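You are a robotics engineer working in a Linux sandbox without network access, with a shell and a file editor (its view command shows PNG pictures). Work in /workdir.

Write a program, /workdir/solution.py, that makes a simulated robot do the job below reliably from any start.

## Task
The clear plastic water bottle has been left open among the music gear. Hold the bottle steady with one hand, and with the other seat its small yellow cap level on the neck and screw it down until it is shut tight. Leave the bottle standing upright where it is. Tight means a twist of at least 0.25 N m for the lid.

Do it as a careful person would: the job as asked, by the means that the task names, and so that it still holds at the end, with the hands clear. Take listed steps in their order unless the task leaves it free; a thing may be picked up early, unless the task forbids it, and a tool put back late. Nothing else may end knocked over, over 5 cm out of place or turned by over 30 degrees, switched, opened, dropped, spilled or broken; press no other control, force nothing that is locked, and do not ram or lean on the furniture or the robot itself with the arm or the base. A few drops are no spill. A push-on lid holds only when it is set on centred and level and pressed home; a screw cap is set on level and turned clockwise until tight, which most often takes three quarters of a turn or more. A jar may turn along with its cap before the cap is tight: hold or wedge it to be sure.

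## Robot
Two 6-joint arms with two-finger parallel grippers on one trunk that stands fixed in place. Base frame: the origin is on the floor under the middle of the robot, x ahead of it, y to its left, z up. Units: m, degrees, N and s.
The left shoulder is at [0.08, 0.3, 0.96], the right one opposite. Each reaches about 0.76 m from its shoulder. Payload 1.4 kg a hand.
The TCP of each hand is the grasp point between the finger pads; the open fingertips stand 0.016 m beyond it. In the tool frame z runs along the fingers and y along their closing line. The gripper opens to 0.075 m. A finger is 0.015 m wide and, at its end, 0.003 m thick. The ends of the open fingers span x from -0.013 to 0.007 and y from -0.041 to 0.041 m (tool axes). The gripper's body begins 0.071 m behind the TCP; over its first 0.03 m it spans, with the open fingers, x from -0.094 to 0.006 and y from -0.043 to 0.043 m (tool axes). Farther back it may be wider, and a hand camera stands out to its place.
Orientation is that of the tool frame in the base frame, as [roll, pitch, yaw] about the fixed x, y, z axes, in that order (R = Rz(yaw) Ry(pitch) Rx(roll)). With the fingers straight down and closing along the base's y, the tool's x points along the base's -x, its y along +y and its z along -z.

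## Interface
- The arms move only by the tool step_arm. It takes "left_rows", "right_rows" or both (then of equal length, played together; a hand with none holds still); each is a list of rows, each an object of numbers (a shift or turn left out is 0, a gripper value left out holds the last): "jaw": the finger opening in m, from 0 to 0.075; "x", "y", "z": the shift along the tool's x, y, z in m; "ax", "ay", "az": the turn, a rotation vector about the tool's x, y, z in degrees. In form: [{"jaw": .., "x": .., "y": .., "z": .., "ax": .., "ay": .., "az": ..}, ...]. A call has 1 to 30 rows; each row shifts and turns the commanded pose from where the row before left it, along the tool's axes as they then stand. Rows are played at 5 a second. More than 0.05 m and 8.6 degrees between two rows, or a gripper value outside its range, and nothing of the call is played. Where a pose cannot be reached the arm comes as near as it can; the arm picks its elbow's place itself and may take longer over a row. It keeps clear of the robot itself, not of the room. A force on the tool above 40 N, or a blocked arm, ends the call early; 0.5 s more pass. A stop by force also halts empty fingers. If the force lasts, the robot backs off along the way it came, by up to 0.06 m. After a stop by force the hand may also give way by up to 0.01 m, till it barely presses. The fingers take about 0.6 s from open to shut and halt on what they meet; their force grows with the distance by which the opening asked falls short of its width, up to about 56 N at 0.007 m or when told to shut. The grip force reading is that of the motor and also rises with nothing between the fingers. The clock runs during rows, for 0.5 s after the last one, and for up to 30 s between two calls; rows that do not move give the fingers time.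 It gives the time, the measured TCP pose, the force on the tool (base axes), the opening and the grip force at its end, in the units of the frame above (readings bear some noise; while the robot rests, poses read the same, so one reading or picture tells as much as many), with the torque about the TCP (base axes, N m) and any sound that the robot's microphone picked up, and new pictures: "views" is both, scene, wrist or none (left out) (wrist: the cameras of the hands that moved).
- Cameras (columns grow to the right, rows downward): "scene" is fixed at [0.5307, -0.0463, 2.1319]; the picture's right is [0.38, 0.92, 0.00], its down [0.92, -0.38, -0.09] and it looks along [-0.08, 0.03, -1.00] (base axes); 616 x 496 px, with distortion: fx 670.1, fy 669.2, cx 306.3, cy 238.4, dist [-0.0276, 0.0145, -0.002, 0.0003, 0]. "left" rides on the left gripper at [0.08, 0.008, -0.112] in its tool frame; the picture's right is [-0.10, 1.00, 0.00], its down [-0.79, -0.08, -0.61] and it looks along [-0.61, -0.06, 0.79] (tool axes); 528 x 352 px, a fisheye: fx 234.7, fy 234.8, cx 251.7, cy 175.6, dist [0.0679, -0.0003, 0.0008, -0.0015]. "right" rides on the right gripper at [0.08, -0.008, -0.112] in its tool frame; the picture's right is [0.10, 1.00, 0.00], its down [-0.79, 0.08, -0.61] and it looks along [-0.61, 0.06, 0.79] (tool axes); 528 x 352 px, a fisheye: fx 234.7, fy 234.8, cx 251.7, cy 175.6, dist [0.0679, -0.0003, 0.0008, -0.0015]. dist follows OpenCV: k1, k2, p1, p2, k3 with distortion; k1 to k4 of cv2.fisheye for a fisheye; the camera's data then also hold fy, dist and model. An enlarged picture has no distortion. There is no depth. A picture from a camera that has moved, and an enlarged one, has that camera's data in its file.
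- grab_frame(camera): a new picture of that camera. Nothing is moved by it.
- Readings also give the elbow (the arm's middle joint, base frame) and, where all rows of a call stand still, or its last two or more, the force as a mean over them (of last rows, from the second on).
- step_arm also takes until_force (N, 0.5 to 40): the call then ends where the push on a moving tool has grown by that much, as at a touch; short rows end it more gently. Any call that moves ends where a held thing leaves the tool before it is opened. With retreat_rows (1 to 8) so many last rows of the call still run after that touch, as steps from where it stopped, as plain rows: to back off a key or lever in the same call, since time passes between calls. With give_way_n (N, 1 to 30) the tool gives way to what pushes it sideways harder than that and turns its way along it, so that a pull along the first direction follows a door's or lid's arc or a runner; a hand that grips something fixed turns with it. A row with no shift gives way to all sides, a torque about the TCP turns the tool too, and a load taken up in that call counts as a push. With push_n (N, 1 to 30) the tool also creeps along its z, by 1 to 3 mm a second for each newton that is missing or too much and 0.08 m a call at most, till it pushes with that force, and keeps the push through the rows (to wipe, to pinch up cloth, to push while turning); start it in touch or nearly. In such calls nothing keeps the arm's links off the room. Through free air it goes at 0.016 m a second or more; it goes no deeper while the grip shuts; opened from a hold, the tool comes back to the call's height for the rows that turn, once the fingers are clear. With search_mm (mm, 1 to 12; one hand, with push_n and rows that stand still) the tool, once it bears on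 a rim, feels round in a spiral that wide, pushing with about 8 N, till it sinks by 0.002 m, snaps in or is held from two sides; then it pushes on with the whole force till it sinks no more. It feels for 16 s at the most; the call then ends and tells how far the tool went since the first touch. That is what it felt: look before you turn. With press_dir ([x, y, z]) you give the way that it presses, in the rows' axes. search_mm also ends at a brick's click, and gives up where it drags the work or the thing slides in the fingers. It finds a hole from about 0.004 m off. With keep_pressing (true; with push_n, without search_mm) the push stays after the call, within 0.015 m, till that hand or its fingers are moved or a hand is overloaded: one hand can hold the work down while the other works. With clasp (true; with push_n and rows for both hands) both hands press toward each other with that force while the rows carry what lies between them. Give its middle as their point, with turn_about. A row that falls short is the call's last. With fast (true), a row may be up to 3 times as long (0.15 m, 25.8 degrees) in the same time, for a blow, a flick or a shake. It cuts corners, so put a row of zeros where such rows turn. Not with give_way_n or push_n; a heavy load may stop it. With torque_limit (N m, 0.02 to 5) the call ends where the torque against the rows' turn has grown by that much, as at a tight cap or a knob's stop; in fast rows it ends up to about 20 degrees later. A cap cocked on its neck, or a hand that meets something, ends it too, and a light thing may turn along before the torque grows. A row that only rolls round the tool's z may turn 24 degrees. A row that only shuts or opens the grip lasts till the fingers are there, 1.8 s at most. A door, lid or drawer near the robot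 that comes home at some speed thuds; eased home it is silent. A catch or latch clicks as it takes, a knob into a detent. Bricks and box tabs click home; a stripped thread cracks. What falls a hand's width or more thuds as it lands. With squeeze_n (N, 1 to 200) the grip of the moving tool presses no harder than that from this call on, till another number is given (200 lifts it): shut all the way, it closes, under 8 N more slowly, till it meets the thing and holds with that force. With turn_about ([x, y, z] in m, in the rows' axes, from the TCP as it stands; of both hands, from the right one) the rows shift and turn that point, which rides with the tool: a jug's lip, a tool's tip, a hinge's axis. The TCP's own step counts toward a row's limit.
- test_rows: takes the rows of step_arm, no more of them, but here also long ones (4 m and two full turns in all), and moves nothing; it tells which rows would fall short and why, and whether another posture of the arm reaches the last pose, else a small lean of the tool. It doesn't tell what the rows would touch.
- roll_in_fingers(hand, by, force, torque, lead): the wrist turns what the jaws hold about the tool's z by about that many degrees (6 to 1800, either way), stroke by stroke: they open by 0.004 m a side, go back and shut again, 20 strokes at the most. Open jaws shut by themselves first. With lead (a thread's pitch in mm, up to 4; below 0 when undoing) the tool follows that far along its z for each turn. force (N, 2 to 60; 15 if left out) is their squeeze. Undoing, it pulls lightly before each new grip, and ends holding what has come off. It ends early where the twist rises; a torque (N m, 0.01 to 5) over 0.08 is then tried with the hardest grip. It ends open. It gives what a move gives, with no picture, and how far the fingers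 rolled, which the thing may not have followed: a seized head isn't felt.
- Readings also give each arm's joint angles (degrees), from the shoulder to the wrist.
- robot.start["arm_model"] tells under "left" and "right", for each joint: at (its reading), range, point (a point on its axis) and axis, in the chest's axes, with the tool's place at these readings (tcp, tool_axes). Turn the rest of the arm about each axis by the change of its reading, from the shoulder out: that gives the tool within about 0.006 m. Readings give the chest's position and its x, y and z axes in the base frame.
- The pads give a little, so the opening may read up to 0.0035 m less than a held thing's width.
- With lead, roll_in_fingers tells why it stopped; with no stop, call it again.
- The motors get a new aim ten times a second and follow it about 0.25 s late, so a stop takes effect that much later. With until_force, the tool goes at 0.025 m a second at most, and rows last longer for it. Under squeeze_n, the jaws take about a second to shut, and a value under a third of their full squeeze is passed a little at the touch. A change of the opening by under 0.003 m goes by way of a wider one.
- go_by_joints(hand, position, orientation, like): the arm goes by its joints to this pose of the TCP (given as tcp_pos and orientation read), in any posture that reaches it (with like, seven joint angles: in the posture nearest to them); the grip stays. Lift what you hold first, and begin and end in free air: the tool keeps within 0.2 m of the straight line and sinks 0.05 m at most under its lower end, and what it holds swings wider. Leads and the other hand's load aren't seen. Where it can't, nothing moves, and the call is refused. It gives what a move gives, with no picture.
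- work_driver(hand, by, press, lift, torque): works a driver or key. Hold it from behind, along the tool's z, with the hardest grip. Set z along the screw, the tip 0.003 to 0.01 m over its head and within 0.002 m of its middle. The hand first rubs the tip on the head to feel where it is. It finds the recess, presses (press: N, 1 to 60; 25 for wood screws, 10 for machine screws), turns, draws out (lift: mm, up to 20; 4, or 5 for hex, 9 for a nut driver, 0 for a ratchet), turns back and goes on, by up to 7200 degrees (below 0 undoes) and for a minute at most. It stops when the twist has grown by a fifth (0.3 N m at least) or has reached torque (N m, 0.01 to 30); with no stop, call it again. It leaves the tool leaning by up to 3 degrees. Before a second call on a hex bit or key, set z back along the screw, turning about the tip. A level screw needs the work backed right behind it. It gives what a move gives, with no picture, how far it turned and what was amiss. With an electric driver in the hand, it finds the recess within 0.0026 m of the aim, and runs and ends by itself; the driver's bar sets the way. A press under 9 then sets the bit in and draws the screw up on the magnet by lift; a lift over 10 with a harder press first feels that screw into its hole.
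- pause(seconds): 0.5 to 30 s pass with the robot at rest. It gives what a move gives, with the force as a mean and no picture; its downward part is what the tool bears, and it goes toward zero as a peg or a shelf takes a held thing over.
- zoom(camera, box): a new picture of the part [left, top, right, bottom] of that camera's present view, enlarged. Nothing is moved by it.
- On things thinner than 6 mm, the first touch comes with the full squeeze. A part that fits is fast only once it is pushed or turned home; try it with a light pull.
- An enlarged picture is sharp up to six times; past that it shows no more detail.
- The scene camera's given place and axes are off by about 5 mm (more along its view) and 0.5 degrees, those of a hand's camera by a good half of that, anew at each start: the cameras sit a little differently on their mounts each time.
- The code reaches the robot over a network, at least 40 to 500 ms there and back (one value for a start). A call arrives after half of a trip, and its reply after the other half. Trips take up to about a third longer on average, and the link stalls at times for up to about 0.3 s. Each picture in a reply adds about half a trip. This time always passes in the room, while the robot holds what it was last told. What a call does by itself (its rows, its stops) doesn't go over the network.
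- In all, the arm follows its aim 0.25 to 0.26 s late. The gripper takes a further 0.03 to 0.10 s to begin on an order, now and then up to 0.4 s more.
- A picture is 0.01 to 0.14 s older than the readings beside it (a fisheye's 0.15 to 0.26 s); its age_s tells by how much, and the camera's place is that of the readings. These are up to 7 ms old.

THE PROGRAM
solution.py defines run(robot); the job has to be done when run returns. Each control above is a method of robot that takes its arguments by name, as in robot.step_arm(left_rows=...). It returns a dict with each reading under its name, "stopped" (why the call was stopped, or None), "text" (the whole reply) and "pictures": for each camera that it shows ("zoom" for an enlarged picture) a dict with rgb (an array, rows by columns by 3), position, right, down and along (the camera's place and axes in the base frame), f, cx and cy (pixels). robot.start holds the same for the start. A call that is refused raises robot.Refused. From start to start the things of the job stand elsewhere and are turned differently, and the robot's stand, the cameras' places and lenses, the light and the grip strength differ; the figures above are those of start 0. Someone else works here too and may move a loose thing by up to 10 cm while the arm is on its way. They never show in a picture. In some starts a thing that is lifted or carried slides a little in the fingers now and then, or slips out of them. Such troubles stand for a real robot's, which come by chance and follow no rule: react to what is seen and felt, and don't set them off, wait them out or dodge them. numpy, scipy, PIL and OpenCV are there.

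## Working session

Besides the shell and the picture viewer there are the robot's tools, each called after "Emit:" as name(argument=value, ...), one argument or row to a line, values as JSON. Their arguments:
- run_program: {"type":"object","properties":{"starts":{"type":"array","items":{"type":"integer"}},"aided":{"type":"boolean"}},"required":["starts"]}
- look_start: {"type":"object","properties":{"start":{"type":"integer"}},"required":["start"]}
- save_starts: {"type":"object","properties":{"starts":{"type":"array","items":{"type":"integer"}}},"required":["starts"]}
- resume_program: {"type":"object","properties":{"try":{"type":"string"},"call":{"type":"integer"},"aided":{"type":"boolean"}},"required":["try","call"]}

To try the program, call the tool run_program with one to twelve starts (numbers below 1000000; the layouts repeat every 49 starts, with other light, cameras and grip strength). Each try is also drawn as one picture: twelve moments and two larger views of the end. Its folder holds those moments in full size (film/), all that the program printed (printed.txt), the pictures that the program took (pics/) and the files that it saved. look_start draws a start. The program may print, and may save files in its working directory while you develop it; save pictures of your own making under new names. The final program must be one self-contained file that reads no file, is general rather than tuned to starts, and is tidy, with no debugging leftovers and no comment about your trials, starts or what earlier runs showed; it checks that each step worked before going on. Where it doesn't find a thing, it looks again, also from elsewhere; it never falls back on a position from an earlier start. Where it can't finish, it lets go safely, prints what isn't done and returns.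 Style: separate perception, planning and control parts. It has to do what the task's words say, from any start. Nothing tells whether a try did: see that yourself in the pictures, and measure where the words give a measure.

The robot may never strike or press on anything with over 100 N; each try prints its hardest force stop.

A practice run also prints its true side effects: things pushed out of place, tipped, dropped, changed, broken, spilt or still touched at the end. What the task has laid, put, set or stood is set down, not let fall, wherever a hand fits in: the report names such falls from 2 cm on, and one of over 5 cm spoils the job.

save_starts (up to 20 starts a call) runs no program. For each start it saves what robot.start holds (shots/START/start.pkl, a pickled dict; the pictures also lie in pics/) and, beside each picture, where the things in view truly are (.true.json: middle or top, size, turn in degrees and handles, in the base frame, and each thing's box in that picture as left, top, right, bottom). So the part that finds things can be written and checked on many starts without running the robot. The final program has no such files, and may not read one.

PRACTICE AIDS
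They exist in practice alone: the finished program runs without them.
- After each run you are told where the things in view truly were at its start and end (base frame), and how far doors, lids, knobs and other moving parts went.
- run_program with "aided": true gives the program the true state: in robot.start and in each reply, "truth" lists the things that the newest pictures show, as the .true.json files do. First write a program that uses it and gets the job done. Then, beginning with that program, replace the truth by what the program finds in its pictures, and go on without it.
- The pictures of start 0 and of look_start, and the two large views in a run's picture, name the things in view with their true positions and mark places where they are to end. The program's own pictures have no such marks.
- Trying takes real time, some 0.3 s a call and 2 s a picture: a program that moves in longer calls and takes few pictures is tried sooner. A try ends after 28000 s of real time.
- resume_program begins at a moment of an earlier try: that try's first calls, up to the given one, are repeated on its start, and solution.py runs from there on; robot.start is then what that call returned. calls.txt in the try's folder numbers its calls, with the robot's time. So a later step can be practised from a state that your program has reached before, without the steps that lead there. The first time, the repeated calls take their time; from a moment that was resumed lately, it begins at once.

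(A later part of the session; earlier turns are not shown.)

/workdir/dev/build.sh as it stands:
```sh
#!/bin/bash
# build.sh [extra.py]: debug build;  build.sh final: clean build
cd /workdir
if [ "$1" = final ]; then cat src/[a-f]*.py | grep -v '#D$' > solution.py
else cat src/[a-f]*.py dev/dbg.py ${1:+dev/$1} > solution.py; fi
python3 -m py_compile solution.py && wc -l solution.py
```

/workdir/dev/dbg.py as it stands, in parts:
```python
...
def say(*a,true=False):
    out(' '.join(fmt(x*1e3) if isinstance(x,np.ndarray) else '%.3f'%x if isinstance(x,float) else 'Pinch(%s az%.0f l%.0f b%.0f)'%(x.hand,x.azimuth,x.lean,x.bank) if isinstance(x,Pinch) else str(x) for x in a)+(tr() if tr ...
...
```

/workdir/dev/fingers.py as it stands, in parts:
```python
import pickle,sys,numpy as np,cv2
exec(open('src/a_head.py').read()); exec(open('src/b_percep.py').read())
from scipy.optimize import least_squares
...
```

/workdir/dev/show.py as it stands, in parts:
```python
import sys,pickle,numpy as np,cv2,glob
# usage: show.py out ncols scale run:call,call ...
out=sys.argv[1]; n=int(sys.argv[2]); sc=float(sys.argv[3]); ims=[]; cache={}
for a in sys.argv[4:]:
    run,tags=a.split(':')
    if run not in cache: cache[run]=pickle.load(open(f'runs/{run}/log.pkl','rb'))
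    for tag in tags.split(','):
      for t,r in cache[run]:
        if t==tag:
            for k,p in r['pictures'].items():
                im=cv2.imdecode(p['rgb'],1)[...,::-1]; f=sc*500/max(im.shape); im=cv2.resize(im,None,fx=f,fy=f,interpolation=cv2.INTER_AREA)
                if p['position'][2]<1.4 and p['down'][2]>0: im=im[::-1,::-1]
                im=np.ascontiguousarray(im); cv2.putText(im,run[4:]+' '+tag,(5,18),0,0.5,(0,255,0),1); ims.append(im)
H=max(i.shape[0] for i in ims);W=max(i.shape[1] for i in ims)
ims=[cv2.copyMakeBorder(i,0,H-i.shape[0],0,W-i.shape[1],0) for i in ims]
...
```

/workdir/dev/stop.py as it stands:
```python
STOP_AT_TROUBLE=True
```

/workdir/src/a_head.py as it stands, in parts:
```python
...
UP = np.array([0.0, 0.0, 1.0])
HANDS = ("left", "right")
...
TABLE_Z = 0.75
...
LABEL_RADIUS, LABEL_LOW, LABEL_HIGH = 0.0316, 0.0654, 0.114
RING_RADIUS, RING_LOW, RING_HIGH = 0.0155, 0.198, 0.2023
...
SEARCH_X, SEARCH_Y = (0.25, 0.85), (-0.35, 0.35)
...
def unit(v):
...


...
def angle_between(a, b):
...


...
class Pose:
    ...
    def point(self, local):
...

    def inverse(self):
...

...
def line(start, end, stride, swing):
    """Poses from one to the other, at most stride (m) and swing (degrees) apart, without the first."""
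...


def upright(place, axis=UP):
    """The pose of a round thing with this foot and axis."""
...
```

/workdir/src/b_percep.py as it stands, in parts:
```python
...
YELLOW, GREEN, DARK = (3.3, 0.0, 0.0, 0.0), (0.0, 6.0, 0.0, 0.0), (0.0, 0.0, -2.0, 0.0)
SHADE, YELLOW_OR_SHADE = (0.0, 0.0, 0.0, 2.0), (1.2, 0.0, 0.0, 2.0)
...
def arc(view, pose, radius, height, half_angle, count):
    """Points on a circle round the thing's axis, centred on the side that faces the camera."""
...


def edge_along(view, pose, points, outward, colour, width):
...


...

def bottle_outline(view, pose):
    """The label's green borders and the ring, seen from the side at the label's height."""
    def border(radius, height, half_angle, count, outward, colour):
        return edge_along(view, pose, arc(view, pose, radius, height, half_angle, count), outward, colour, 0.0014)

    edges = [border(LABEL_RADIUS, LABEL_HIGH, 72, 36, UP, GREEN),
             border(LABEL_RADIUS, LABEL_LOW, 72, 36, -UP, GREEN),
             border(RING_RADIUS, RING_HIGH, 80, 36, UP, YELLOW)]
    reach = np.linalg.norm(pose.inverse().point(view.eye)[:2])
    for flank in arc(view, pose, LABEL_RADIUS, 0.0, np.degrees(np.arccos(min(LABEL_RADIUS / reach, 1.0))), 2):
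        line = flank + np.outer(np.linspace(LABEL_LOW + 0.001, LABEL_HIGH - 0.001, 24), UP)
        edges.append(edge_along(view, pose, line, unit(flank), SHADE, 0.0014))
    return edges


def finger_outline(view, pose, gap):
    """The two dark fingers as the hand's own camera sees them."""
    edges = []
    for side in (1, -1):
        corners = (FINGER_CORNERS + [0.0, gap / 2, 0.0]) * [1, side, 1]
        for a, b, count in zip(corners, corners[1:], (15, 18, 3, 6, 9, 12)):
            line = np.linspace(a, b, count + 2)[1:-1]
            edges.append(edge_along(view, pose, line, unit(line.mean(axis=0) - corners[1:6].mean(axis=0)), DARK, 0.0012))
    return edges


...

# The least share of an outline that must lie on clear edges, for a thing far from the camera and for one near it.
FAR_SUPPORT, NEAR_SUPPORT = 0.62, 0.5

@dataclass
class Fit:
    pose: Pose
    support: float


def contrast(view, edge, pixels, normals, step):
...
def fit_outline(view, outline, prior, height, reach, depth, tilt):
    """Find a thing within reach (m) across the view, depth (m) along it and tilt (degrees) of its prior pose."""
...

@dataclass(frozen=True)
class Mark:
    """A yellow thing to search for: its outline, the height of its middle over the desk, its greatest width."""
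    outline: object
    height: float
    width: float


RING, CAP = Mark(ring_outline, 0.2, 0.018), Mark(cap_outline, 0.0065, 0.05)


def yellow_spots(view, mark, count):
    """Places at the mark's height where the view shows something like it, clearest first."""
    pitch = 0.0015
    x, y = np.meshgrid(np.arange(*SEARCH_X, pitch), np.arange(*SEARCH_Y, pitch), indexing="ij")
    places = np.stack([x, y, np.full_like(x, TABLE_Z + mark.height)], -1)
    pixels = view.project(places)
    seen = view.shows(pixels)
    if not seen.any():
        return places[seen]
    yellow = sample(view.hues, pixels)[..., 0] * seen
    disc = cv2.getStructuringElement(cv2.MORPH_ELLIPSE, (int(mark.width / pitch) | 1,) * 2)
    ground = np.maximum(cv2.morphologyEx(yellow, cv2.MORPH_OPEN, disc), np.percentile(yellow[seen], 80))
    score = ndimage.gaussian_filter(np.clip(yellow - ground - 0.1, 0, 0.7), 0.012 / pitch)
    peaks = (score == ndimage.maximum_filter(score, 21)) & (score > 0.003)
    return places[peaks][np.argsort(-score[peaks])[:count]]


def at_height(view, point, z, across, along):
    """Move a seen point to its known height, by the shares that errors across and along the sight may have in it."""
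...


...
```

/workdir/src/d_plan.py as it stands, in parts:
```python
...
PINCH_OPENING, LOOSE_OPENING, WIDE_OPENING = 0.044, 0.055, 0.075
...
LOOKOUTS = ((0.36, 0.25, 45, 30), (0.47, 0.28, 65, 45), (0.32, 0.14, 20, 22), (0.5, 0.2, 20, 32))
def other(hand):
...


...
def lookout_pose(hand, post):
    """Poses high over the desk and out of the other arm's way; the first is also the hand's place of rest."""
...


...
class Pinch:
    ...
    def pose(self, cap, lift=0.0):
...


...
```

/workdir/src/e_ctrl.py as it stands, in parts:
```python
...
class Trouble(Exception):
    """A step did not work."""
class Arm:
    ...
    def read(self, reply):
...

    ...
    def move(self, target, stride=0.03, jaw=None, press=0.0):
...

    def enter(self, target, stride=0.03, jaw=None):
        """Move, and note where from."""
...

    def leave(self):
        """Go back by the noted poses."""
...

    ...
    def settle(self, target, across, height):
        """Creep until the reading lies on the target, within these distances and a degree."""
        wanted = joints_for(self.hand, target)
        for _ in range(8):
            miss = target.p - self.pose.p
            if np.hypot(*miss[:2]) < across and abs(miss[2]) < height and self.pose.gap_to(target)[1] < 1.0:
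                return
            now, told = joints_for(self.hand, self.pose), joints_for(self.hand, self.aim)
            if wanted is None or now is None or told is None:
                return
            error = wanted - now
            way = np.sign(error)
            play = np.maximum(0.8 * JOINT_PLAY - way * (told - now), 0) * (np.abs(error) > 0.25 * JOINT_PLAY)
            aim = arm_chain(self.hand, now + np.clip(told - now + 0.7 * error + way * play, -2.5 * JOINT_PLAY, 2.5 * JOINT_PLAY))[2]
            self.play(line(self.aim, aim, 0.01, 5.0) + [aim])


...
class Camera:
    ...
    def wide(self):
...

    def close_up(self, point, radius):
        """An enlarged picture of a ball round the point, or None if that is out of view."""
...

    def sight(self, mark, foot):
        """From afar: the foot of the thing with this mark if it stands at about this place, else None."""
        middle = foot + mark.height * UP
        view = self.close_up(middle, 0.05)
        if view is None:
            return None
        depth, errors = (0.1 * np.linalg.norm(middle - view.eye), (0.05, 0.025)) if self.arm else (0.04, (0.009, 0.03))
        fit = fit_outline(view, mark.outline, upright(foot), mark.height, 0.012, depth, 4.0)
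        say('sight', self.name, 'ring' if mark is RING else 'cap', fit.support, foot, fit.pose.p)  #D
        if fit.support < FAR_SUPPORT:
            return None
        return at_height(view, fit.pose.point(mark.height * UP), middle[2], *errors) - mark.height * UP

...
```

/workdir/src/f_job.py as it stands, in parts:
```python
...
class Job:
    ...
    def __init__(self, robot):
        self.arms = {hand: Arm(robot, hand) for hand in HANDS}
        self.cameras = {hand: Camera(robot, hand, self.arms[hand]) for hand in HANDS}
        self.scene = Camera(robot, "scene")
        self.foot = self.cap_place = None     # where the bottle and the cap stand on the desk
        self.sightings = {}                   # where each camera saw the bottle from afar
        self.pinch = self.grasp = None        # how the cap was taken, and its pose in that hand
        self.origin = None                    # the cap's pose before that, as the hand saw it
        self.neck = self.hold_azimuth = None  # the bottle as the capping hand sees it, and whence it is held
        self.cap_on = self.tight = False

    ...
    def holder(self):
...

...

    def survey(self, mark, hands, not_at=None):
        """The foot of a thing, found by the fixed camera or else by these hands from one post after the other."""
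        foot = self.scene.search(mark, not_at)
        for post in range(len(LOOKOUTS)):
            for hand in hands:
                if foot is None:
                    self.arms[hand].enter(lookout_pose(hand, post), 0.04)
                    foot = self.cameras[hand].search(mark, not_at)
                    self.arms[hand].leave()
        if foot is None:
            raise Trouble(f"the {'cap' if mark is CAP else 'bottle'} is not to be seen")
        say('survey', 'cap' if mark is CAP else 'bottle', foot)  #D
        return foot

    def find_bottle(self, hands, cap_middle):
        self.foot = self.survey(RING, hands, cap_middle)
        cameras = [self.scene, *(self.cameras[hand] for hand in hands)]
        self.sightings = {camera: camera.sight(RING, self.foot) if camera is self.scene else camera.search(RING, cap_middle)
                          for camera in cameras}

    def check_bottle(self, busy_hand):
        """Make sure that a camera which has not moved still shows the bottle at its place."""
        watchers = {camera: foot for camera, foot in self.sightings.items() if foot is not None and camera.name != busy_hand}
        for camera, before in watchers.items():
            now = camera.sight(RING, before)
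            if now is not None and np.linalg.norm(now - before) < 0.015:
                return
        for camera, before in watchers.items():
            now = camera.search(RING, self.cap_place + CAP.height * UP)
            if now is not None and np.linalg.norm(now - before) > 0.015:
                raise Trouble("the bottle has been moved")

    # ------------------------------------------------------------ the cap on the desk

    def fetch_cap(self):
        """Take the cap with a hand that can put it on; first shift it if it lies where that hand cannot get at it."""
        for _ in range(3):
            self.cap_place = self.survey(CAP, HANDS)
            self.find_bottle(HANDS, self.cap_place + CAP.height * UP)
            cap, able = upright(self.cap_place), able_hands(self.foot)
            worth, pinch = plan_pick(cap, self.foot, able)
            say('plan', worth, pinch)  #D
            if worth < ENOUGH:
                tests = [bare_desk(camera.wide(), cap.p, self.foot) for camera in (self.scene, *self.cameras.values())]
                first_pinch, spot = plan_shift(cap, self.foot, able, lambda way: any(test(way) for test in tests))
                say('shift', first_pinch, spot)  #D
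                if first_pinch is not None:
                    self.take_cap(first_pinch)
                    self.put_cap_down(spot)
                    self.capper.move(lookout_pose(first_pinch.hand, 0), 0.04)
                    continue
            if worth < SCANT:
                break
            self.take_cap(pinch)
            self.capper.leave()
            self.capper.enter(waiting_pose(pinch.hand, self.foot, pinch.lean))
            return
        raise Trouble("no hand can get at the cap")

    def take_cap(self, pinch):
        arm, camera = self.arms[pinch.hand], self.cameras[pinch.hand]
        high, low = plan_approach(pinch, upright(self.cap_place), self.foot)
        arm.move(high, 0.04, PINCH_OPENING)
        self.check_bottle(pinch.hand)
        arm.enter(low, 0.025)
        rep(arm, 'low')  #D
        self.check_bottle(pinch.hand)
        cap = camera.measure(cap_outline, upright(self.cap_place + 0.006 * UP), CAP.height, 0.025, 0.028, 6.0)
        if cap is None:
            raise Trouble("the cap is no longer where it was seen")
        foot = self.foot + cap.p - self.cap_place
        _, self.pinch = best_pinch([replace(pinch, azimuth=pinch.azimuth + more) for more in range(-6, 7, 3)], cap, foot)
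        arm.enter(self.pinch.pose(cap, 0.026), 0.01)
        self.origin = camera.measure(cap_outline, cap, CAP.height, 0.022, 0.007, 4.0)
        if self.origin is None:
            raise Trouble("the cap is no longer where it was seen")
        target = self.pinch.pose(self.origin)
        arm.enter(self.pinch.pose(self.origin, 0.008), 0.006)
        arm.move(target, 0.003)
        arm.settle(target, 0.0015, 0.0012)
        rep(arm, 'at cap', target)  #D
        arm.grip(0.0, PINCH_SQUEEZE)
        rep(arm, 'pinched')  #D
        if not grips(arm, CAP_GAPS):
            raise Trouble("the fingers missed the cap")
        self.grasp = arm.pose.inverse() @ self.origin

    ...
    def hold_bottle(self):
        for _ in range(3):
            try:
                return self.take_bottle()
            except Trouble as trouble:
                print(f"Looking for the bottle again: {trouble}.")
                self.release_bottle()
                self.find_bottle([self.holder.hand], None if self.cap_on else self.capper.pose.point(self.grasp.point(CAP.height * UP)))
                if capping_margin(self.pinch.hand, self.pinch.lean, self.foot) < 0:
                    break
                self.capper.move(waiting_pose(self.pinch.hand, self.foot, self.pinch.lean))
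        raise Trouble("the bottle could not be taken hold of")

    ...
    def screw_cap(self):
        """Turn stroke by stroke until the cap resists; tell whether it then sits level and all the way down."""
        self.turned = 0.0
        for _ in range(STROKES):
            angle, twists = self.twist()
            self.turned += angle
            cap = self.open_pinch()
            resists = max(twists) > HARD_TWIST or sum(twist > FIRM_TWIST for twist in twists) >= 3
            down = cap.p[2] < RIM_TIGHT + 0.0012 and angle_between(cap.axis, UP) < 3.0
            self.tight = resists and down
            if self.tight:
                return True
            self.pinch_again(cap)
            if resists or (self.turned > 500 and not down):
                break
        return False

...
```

```bash
cd /workdir && cut -c1-200 runs/017_start1/trace.txt
```

```text
  3   4.0 calibrated left 0.973 [3.8 0.7 -0.7]
  7  10.8 calibrated right 0.992 [-3.2 -2.5 2.1]
 10  13.6 sight scene cap 0.858 [649.0 -17.0 750.0] [661.0 -21.7 679.5]
 10  13.6 survey cap [651.4 -16.8 750.0]
 12  13.6 sight scene ring 0.946 [491.5 79.0 750.0] [477.0 87.8 761.2]
 12  13.6 survey bottle [483.9 90.3 750.0]
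 13  13.6 sight scene ring 0.938 [483.9 90.3 750.0] [476.4 86.6 761.2]
 15  13.6 sight left ring 0.138 [446.5 178.0 750.0] [451.5 181.8 759.1]
 16  13.6 sight left ring 0.362 [626.5 -51.5 750.0] [616.1 -69.8 750.8]
 17  13.6 sight left ring 0.752 [463.0 115.0 750.0] [467.6 94.1 742.7]
 19  13.6 sight right ring 0.150 [466.0 -179.0 750.0] [476.6 -183.8 746.9]
 20  13.6 sight right ring 0.615 [389.5 -86.0 750.0] [400.7 -126.2 774.1]
 21  13.6 sight right ring 0.371 [412.0 119.5 750.0] [410.9 121.1 760.4]
 22  13.6 sight right ring 0.624 [590.5 46.0 750.0] [517.4 -10.2 779.2]
 22  13.6 plan 0.030 Pinch(right az26 l50 b0)
 24  20.4 sight scene ring 0.915 [483.9 90.3 750.0] [477.0 89.2 768.1]
 25  23.6 low       r p[643.5 -19.8 806.8] e[-2.2 1.3 3.2]  F[-7 -2 2] T[-0.04 0.08 -0.04] g44.1 el47
 26  23.6 sight scene ring 0.977 [483.9 90.3 750.0] [475.3 88.6 761.5]
 27  23.6 fit cap_outline 0.895 [654.6 -9.5 757.7] [3.1 7.4 1.7] [0.4 -2.1]
 29  25.3 fit cap_outline 0.875 [653.1 -10.1 757.5] [-1.5 -0.6 -0.2] [-1.6 -2.4]
 31  28.8 at cap    r p[645.3 -14.6 776.0] e[1.1 1.8 8.6] miss[-0.9 -0.7 0.7] 0.3 F[-3 -2 2] T[-0.04 0.04 -0.03] g44.1 el50
 32  30.6 pinched   r p[645.6 -14.7 775.3] e[1.4 1.7 7.9]  F[-2 -0 1] T[-0.04 0.04 -0.03] g30.8 el50
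 33  32.0 TRUTH lid [0.651, -0.015, 0.757] -> [0.651, -0.015, 0.773] tilt 2
 38  39.9 fit ring_outline 0.827 [474.3 86.9 741.1] [-9.7 -3.4 -8.9] [3.4 0.9]
 39  43.2 run-up    l p[451.4 138.1 837.3] e[-2.7 0.6 -0.7] miss[-2.5 -0.3 -3.4] 0.8 F[-2 0 2] T[0.00 0.06 -0.04] g74.9 el130
 40  43.2 fit bottle_outline 0.800 [480.5 95.6 737.0] [-5.5 5.5 -3.7] [4.0 -0.2]
 41  44.9 run-up    l p[462.3 131.4 836.5] e[-3.8 1.5 -6.9] miss[-1.5 0.3 -2.1] 0.5 F[-0 1 -3] T[-0.02 -0.03 -0.05] g74.9 el126
 42  44.9 fit bottle_outline 0.761 [480.7 95.3 738.3] [0.2 -0.3 1.3] [3.9 -0.1]
 44  48.2 at bottle l p[488.4 94.5 837.6] e[0.1 2.0 3.4] miss[-0.3 1.0 -0.4] 0.6 F[-3 2 4] T[-0.01 -0.07 -0.04] g74.9 el118
 45  49.8 holding   l p[488.7 94.4 837.2] e[0.4 1.9 3.0]  F[-6 2 5] T[0.12 0.00 0.13] g59.3 el118
 45  49.8 first stroke Pinch(right az78 l50 b0) 70.000
 48  53.2 fit ring_outline 0.928 [484.0 108.4 759.8] [-7.2 2.9 2.0] [0.7 -2.5]
 48  53.2 fit held_cap_outline 0.935 [485.7 84.0 1002.7] [2.1 -1.7 0.3] [-1.7 -2.0]
 48  53.2 neck [-1.1 -13.6 243.8] [-2.4 0.5] in hand [9.2 -1.9 16.7] | w[486 93 856] y111 t0 l[486 79 999] y7 t1
 57  63.7 line up   r p[485.5 92.1 1004.7] e[-0.0 0.1 2.8] miss[1.9 0.9 0.6] 0.6 F[-6 -4 -2] T[0.05 -0.06 0.02] g30.4 el38
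 58  63.7 fit ring_outline 0.892 [484.7 107.3 758.4] [0.7 -1.0 -1.4] [0.5 -2.5]
 58  63.7 fit held_cap_outline 0.936 [488.5 98.5 987.5] [-0.1 -0.6 0.3] [0.3 -2.2]
 58  63.7 neck [1.8 1.0 229.3] [-0.2 0.2] in hand [9.3 -1.9 16.0] | w[486 92 857] y111 t0 l[489 94 985] y7 t1
 67  73.7 line up   r p[482.6 91.7 990.7] e[0.6 -1.0 3.0] miss[-1.0 0.2 -2.6] 0.3 F[2 2 1] T[-0.05 -0.01 0.02] g30.4 el43
 68  73.7 fit ring_outline 0.917 [484.0 107.9 758.3] [-0.7 0.5 -0.1] [0.5 -2.3]
 68  73.7 fit held_cap_outline 0.852 [485.4 98.6 973.5] [-0.1 0.5 -0.0] [0.6 -2.4]
 68  73.7 neck [-0.6 -0.5 215.4] [0.0 -0.1] in hand [9.1 -1.7 16.3] | w[486 92 857] y111 t0 l[486 93 971] y7 t1
 69  75.7 seated    r p[483.8 92.5 982.5] e[1.6 -0.8 12.8]  F[4 0 5] T[-0.16 0.14 0.00] g30.4 el46
 70  75.7 fit ring_outline 0.927 [484.8 106.2 758.3] [0.8 -1.7 0.0] [0.6 -1.9]
 70  75.7 fit held_cap_outline 0.888 [486.7 98.8 965.4] [-0.0 -0.6 0.0] [-0.5 -2.0]
 70  75.7 neck [-0.3 -0.6 207.2] [-1.1 -0.1] in hand [9.4 -1.8 15.8] | w[487 93 857] y112 t0 l[488 93 963] y7 t0
 71  77.2   turn 8 T[-0.02 0.05 0.07] F[5 1 1] g30.4 H[0.11 0.11 0.02]
 72  78.4   turn 16 T[-0.03 0.21 0.11] F[5 2 3] g30.4 H[-0.03 0.01 0.04]
 73  79.6   turn 23 T[0.12 0.14 0.07] F[4 1 2] g30.4 H[-0.10 -0.01 0.08]
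 74  80.8   turn 31 T[0.11 0.06 0.09] F[5 3 3] g30.4 H[-0.02 0.14 0.05]
 75  82.0   turn 39 T[0.28 0.10 0.14] F[-6 -9 -2] g30.4 H[-0.08 0.01 0.07]
 76  83.2   turn 47 T[0.19 0.08 0.10] F[-4 -6 -1] g30.4 H[-0.20 0.01 -0.02]
 77  84.5   turn 54 T[0.27 0.01 0.11] F[-4 -7 -2] g30.4 H[-0.16 0.12 0.03]
 78  85.7   turn 62 T[0.24 0.08 0.10] F[-4 -7 -1] g30.4 H[-0.12 0.09 0.07]
 79  86.9   turn 70 T[0.25 0.02 0.11] F[-4 -7 -1] g30.4 H[-0.12 0.07 0.01]
 82  89.8 fit ring_outline 0.853 [487.0 103.8 758.4] [2.2 -2.4 0.1] [-0.1 -1.0]
 82  89.8 fit held_cap_outline 0.918 [487.5 100.2 964.1] [0.9 0.5 0.2] [-1.1 -1.6]
 82  89.8 neck [1.0 0.1 205.7] [-1.0 -0.6] in hand [9.8 -0.9 16.2] | w[488 94 857] y112 t1 l[488 95 963] y-65 t1
 84  93.1 fit ring_outline 0.901 [488.4 103.8 758.8] [1.4 -0.0 0.4] [0.3 -1.7]
 84  93.1 fit held_cap_outline 0.877 [489.2 97.0 964.5] [1.7 -3.1 0.3] [0.4 0.8]
 84  93.1 neck [-0.3 -0.8 205.7] [0.1 2.5] in hand [12.8 -3.6 15.6] | w[487 93 857] y111 t1 l[488 95 962] y-65 t1
 86  95.8 regrip    r p[487.9 90.0 981.4] e[-1.5 2.3 6.0] miss[-0.1 0.6 -0.3] 0.1 F[-1 -0 1] T[-0.06 0.04 -0.06] g54.6 el51
 88  98.9   turn 8 T[-0.11 -0.02 0.05] F[4 2 2] g30.8 H[0.06 0.15 -0.11]
 89 100.1   turn 16 T[-0.06 -0.07 0.04] F[5 3 2] g30.8 H[0.10 0.24 0.03]
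 90 101.3   turn 23 T[-0.07 0.06 0.06] F[3 2 2] g30.8 H[0.04 0.14 0.05]
 91 102.5   turn 31 T[0.01 0.01 0.10] F[4 2 2] g30.8 H[-0.08 0.13 0.01]
 92 103.7   turn 39 T[0.12 -0.07 0.11] F[-0 -1 -1] g30.8 H[-0.01 0.16 0.09]
 93 104.9   turn 47 T[0.19 -0.09 0.09] F[-5 -6 -1] g30.8 H[-0.12 0.03 -0.03]
 94 106.1   turn 54 T[0.13 0.04 0.13] F[-4 -6 -0] g30.8 H[-0.14 0.12 0.01]
 95 107.3   turn 62 T[0.20 -0.10 0.08] F[-4 -6 -0] g30.8 H[-0.18 0.12 -0.01]
 96 108.5   turn 70 T[0.27 -0.05 0.09] F[-4 -6 0] g30.8 H[-0.19 0.06 0.03]
 99 111.4 fit ring_outline 0.818 [487.6 104.6 758.7] [-0.8 0.8 -0.1] [0.1 -1.5]
 99 111.4 fit held_cap_outline 0.929 [488.3 99.4 963.7] [0.3 -0.1 1.0] [0.8 -1.9]
 99 111.4 neck [0.4 0.0 205.0] [0.7 -0.4] in hand [8.7 -0.6 13.4] | w[488 93 857] y112 t1 l[489 95 962] y-135 t1
101 114.7 fit ring_outline 0.854 [489.2 104.6 758.9] [1.6 0.0 0.2] [0.3 -2.1]
101 114.7 fit held_cap_outline 0.849 [489.9 96.9 963.6] [1.6 -2.5 -0.2] [0.1 0.5]
101 114.7 neck [-0.3 -0.3 204.8] [-0.1 2.5] in hand [14.3 -1.4 15.3] | w[488 93 857] y111 t1 l[489 94 962] y-135 t1
107 121.6 regrip    r p[488.9 88.4 979.8] e[-1.0 2.8 -8.1] miss[0.3 -0.2 -0.9] 0.5 F[-3 -0 -1] T[-0.01 -0.01 -0.05] g54.6 el51
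109 124.4   turn 8 T[-0.28 0.09 0.11] F[8 6 4] g30.4 H[-0.01 0.05 0.05]
110 125.6   turn 16 T[-0.11 0.09 0.07] F[6 2 3] g30.4 H[-0.03 0.10 -0.02]
111 126.8   turn 23 T[-0.08 -0.09 0.09] F[2 -0 1] g30.4 H[-0.02 0.12 -0.05]
112 128.1   turn 31 T[0.03 0.11 0.17] F[4 1 2] g30.4 H[-0.13 0.00 0.07]
113 129.3   turn 39 T[-0.04 0.07 0.16] F[5 4 2] g30.4 H[-0.08 0.14 0.05]
114 130.5   turn 47 T[0.29 -0.11 0.10] F[-7 -8 -0] g30.4 H[0.00 0.18 -0.06]
115 131.7   turn 54 T[0.15 0.03 0.10] F[-6 -6 1] g30.4 H[-0.08 0.12 0.06]
116 132.9   turn 62 T[0.18 -0.08 0.09] F[-4 -6 0] g30.4 H[-0.14 0.14 0.02]
117 134.2   turn 70 T[0.20 -0.05 0.06] F[-4 -6 -0] g30.4 H[-0.15 0.12 -0.01]
120 137.0 fit ring_outline 0.816 [488.6 104.9 758.7] [-0.6 0.3 -0.2] [-0.2 -1.6]
120 137.0 fit held_cap_outline 0.949 [488.8 99.4 962.8] [-0.2 -0.1 1.8] [1.2 -1.9]
120 137.0 neck [0.8 0.2 204.1] [1.4 -0.3] in hand [8.7 -0.5 15.2] | w[489 93 857] y111 t1 l[490 95 961] y154 t1
122 140.4 fit ring_outline 0.790 [488.8 104.7 758.8] [0.2 -0.2 0.1] [0.4 -2.0]
122 140.4 fit held_cap_outline 0.871 [489.9 96.3 962.8] [1.1 -3.1 0.1] [0.2 0.9]
122 140.4 neck [-0.4 -1.3 204.2] [-0.2 2.8] in hand [15.1 -3.3 14.8] | w[488 93 857] y111 t1 l[489 94 961] y154 t1
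131 150.7 regrip    r p[486.9 90.2 981.2] e[-2.8 2.4 4.9] miss[-1.9 1.1 1.1] 0.3 F[-4 -1 -0] T[-0.04 0.01 0.02] g54.6 el51
133 153.6   turn 8 T[-0.09 -0.03 0.02] F[2 0 1] g30.4 H[0.02 0.10 0.01]
134 154.8   turn 16 T[-0.10 0.07 0.09] F[7 4 2] g30.4 H[-0.05 0.03 0.03]
135 156.1   turn 23 T[-0.02 0.11 0.12] F[2 0 2] g30.4 H[-0.06 0.07 0.05]
136 157.3   turn 31 T[0.01 0.18 0.08] F[3 1 2] g30.4 H[0.04 0.13 0.12]
137 158.5   turn 39 T[0.13 -0.07 0.20] F[-2 -1 -1] g30.4 H[0.08 0.25 -0.01]
138 159.7   turn 47 T[0.18 0.06 0.36] F[-4 -7 0] g30.4 H[-0.07 0.10 -0.14]
139 160.9   turn 54 T[0.15 -0.09 0.45] F[-4 -7 -1] g30.4 H[-0.06 0.18 -0.29]
140 162.2   turn 62 T[0.15 -0.01 0.49] F[-4 -7 -0] g30.4 H[-0.10 0.10 -0.25]
141 163.4   turn 70 T[0.15 0.01 0.75] F[-4 -8 0] g30.4 H[-0.16 0.15 -0.58]
144 165.4 fit ring_outline 0.814 [486.7 104.4 758.8] [-2.2 -0.3 -0.0] [-0.8 -0.6]
144 165.4 fit held_cap_outline 0.986 [484.3 102.5 962.7] [-0.7 2.3 1.4] [-1.5 -1.3]
144 165.4 neck [0.4 0.1 203.9] [-0.7 -0.7] in hand [12.4 -0.4 14.8] | w[486 94 857] y108 t2 l[486 97 961] y94 t2
154 185.3 PRINT The cap is screwed on tight and the bottle stands free.
```

View /workdir/runs/017_start1/film.png

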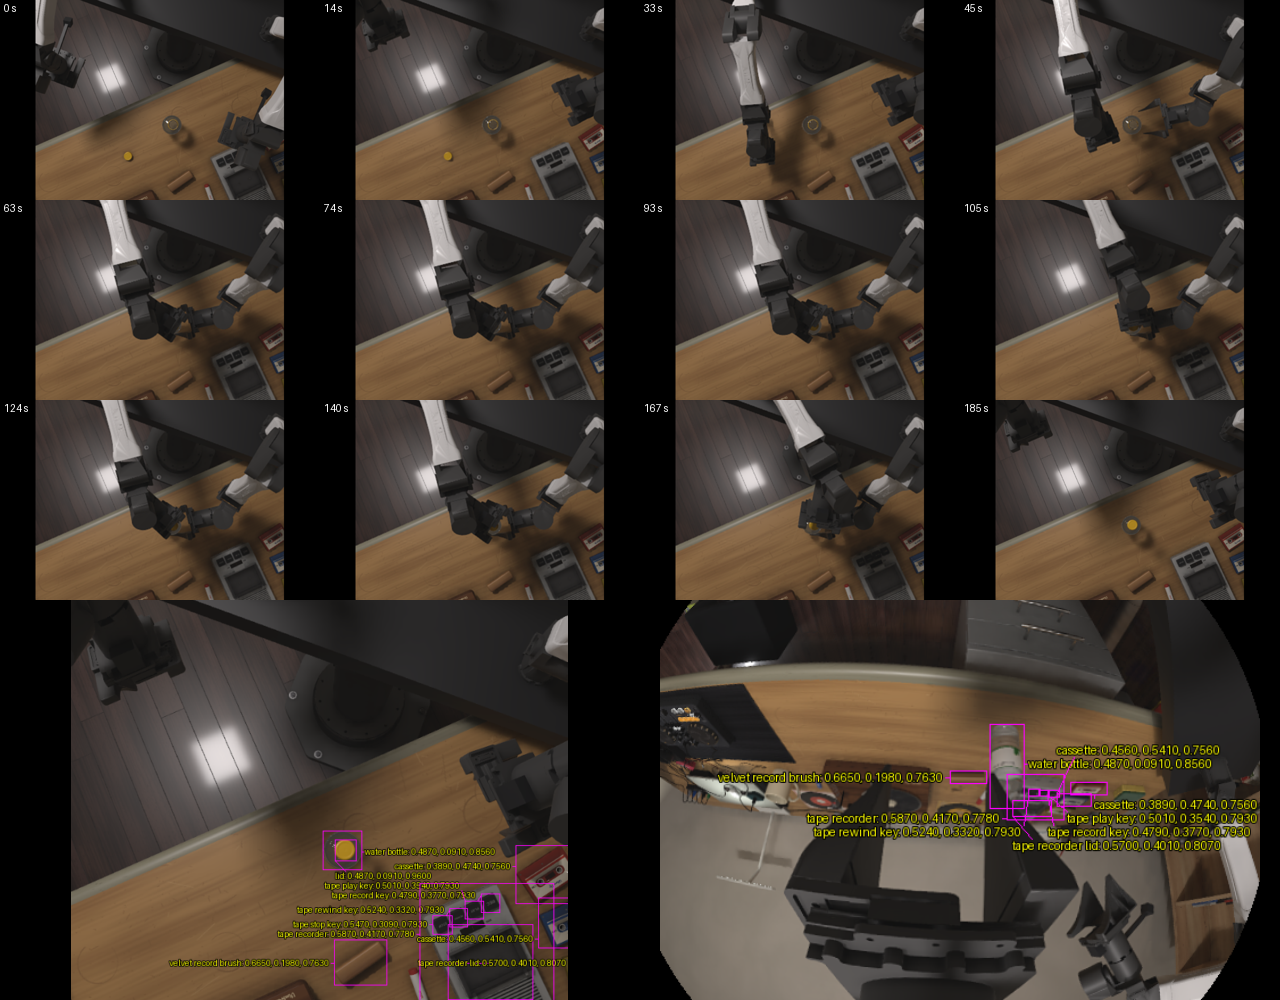

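```bash
cd /workdir && python3 dev/show.py dev/t.png 4 0.7 017_start1:14,17,18,20,21,22,48,144
```

```text
(no output)
```

View /workdir/dev/t.png

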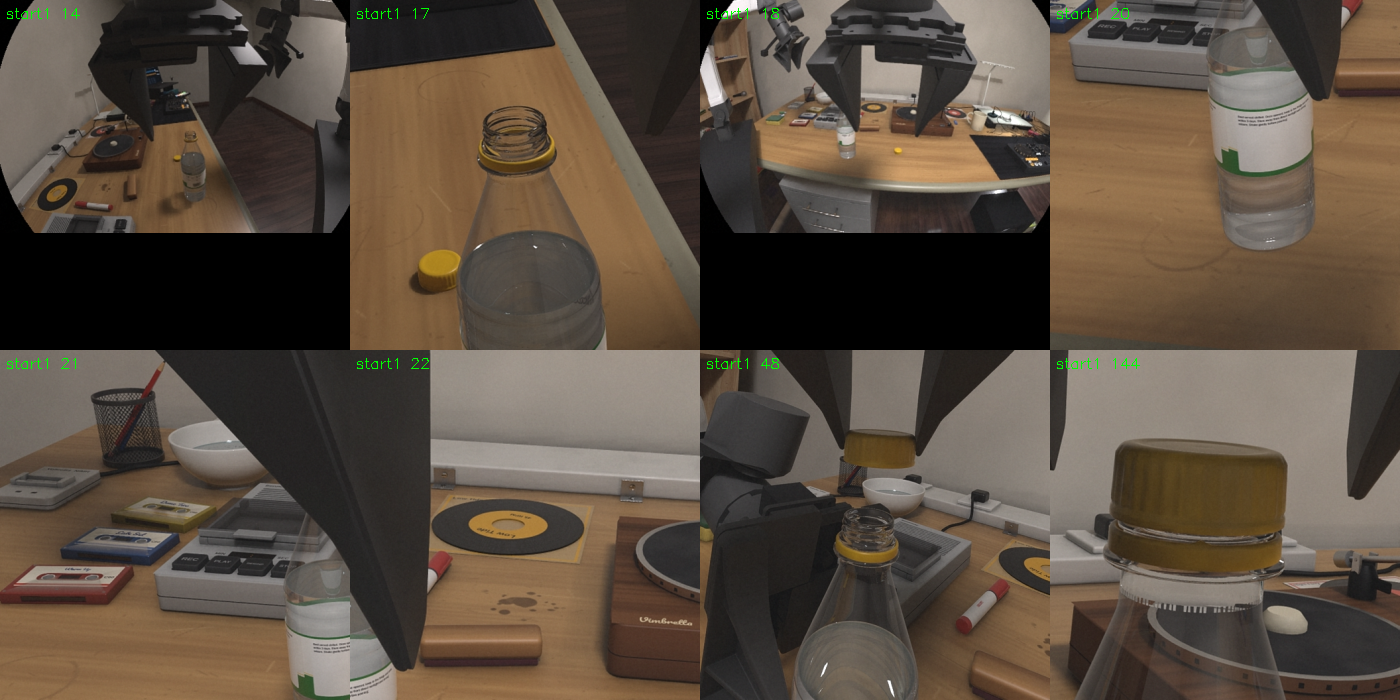

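```bash
cd /workdir && python3 - <<'EOF'
p='src/b_percep.py'; s=open(p).read()
old=s[s.index('def bottle_outline'):s.index('def finger_outline')]
new='''def label_outline(view, pose):
    """The label's green borders and its flanks."""
    edges = [edge_along(view, pose, arc(view, pose, LABEL_RADIUS, height, 72, 36), outward, GREEN, 0.0014)
             for height, outward in ((LABEL_HIGH, UP), (LABEL_LOW, -UP))]
    reach = np.linalg.norm(pose.inverse().point(view.eye)[:2])
    for flank in arc(view, pose, LABEL_RADIUS, 0.0, np.degrees(np.arccos(min(LABEL_RADIUS / reach, 1.0))), 2):
        points = flank + np.outer(np.linspace(LABEL_LOW + 0.001, LABEL_HIGH - 0.001, 24), UP)
        edges.append(edge_along(view, pose, points, unit(flank), SHADE, 0.0014))
    return edges


def bottle_outline(view, pose):
    """The label and the ring, seen from below the ring."""
    top = arc(view, pose, RING_RADIUS, RING_HIGH, 80, 36)
    return [*label_outline(view, pose), edge_along(view, pose, top, UP, YELLOW, 0.0015)]


'''
s=s.replace(old,new)
s=s.replace('''            line = np.linspace(a, b, count + 2)[1:-1]
            edges.append(edge_along(view, pose, line, unit(line.mean(axis=0) - corners[1:6].mean(axis=0)), DARK, 0.0012))''','''            points = np.linspace(a, b, count + 2)[1:-1]
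            outward = unit(points.mean(axis=0) - corners[1:6].mean(axis=0))
            edges.append(edge_along(view, pose, points, outward, DARK, 0.0012))''')
old=s[s.index('@dataclass(frozen=True)\nclass Mark'):s.index('def yellow_spots')]
new='''@dataclass(frozen=True)
class Mark:
    """A part of a thing to know it by: its outline, the height of its middle over the desk, and a bound on its width."""
    outline: object
    height: float
    width: float


CAP, RING, LABEL = Mark(cap_outline, 0.0065, 0.05), Mark(ring_outline, 0.2, 0.018), Mark(label_outline, 0.09, 0.09)


'''
s=s.replace(old,new)
s=s.replace("FAR_SUPPORT, NEAR_SUPPORT = 0.62, 0.5","FAR_SUPPORT, NEAR_SUPPORT, SURE_SUPPORT = 0.62, 0.5, 0.8")
s=s.replace("# The least share of an outline that must lie on clear edges, for a thing far from the camera and for one near it.","# The share of an outline that must lie on clear edges: far from the camera, near it, and to end a search at once.")
open(p,'w').write(s)

p='src/e_ctrl.py'; s=open(p).read()
old=s[s.index('    def sight(self'):]
new='''    def sight(self, mark, prior, reach=0.012):
        """From afar: the fit of the cap or the bottle if it stands at about this pose, else None."""
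        if mark is RING and self.arm:
            mark, reach = LABEL, reach + 0.015
        middle = prior.point(mark.height * UP)
        view = self.close_up(middle, max(0.05, mark.width / 2 + reach))
        if view is None:
            return None
        depth, errors = (0.12 * np.linalg.norm(middle - view.eye), (0.05, 0.025)) if self.arm else (0.04, (0.009, 0.03))
        fit = fit_outline(view, mark.outline, prior, mark.height, reach, depth, 4.0)
        fit.foot = at_height(view, fit.pose.point(mark.height * UP), TABLE_Z + mark.height, *errors) - mark.height * UP
        say('sight', self.name, mark.outline.__name__, fit.support, prior.p, fit.pose.p, fit.foot)  #D
        return fit if fit.support >= FAR_SUPPORT else None

    def search(self, mark, not_at=None):
        """From afar: the best fit of the cap or the bottle anywhere on the desk but in line with a given point."""
        view = None if self.arm else self.close_up(np.array([np.mean(SEARCH_X), 0.0, TABLE_Z + 0.15]), 0.25)
        view, fits = view or self.wide(), []
        for spot in yellow_spots(view, mark, 5):
            if not_at is None or np.linalg.norm(np.cross(unit(spot - view.eye), not_at - view.eye)) > 0.012:
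                fits += filter(None, [self.sight(mark, upright(spot - mark.height * UP))])
                if fits and fits[-1].support > SURE_SUPPORT:
                    break
        return max(fits, key=lambda fit: fit.support, default=None)
'''
s=s.replace(old,new)
s=s.replace("            error = wanted - now\n","            error = wanted - now\n            say('    settle', miss, 'err', error / 10, 'lead', (told - now) / 10)  #D\n")
open(p,'w').write(s)

p='src/b_percep.py'; s=open(p).read()
s=s.replace('''class Fit:
    pose: Pose
    support: float
''','''class Fit:
    pose: Pose
    support: float
    foot: np.ndarray = None
''')
open(p,'w').write(s)

p='src/f_job.py'; s=open(p).read()
old=s[s.index('    def survey(self'):s.index('    # ------------------------------------------------------------ the cap on the desk')]
new='''    def survey(self, mark, hands, not_at=None):
        """The foot of the cap or the bottle, found by the fixed camera or else by these hands from post after post."""
        fit = self.scene.search(mark, not_at)
        for post in range(len(LOOKOUTS)):
            for hand in hands:
                if fit is None:
                    self.arms[hand].enter(lookout_pose(hand, post), 0.04)
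                    fit = self.cameras[hand].search(mark, not_at)
                    self.arms[hand].leave()
        if fit is None:
            raise Trouble(f"the {'cap' if mark is CAP else 'bottle'} is not to be seen")
        say('survey', 'cap' if mark is CAP else 'bottle', fit.foot, true=True)  #D
        return fit.foot

    def watch_bottle(self, idle_hand):
        """Note how the cameras that are to stay put see the bottle."""
        fits = {camera: camera.sight(RING, upright(self.foot), 0.025) for camera in (self.scene, self.cameras[idle_hand])}
        self.watch = {camera: fit for camera, fit in fits.items() if fit is not None}

    def check_bottle(self):
        """The bottle may be hidden by the hand, but it may not show anywhere else than before."""
        for camera, before in self.watch.items():
            now = camera.sight(RING, before.pose)
            if now is not None and np.linalg.norm(now.foot - before.foot) < 0.015:
                return
        for camera, before in self.watch.items():
            now = camera.search(RING, self.cap_place + CAP.height * UP)
            if now is not None and np.linalg.norm(now.foot - before.foot) > 0.015:
                raise Trouble("the bottle has been moved")

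'''
s=s.replace(old,new)
s=s.replace("self.find_bottle(HANDS, self.cap_place + CAP.height * UP)","self.foot = self.survey(RING, HANDS, self.cap_place + CAP.height * UP)")
s=s.replace("self.find_bottle([self.holder.hand], None","self.foot = self.survey(RING, [self.holder.hand], None")
s=s.replace("self.check_bottle(pinch.hand)","self.check_bottle()")
s=s.replace("        arm.move(high, 0.04, PINCH_OPENING)\n","        self.watch_bottle(other(pinch.hand))\n        arm.move(high, 0.04, PINCH_OPENING)\n")
s=s.replace("self.sightings = {}                   # where each camera saw the bottle from afar","self.watch = {}                       # how cameras at rest saw the bottle")
s=s.replace("angle_between(cap.axis, UP) < 3.0","angle_between(cap.axis, UP) < 4.0")
open(p,'w').write(s)
EOF
dev/build.sh stop.py
```

```text
1260 solution.py
```

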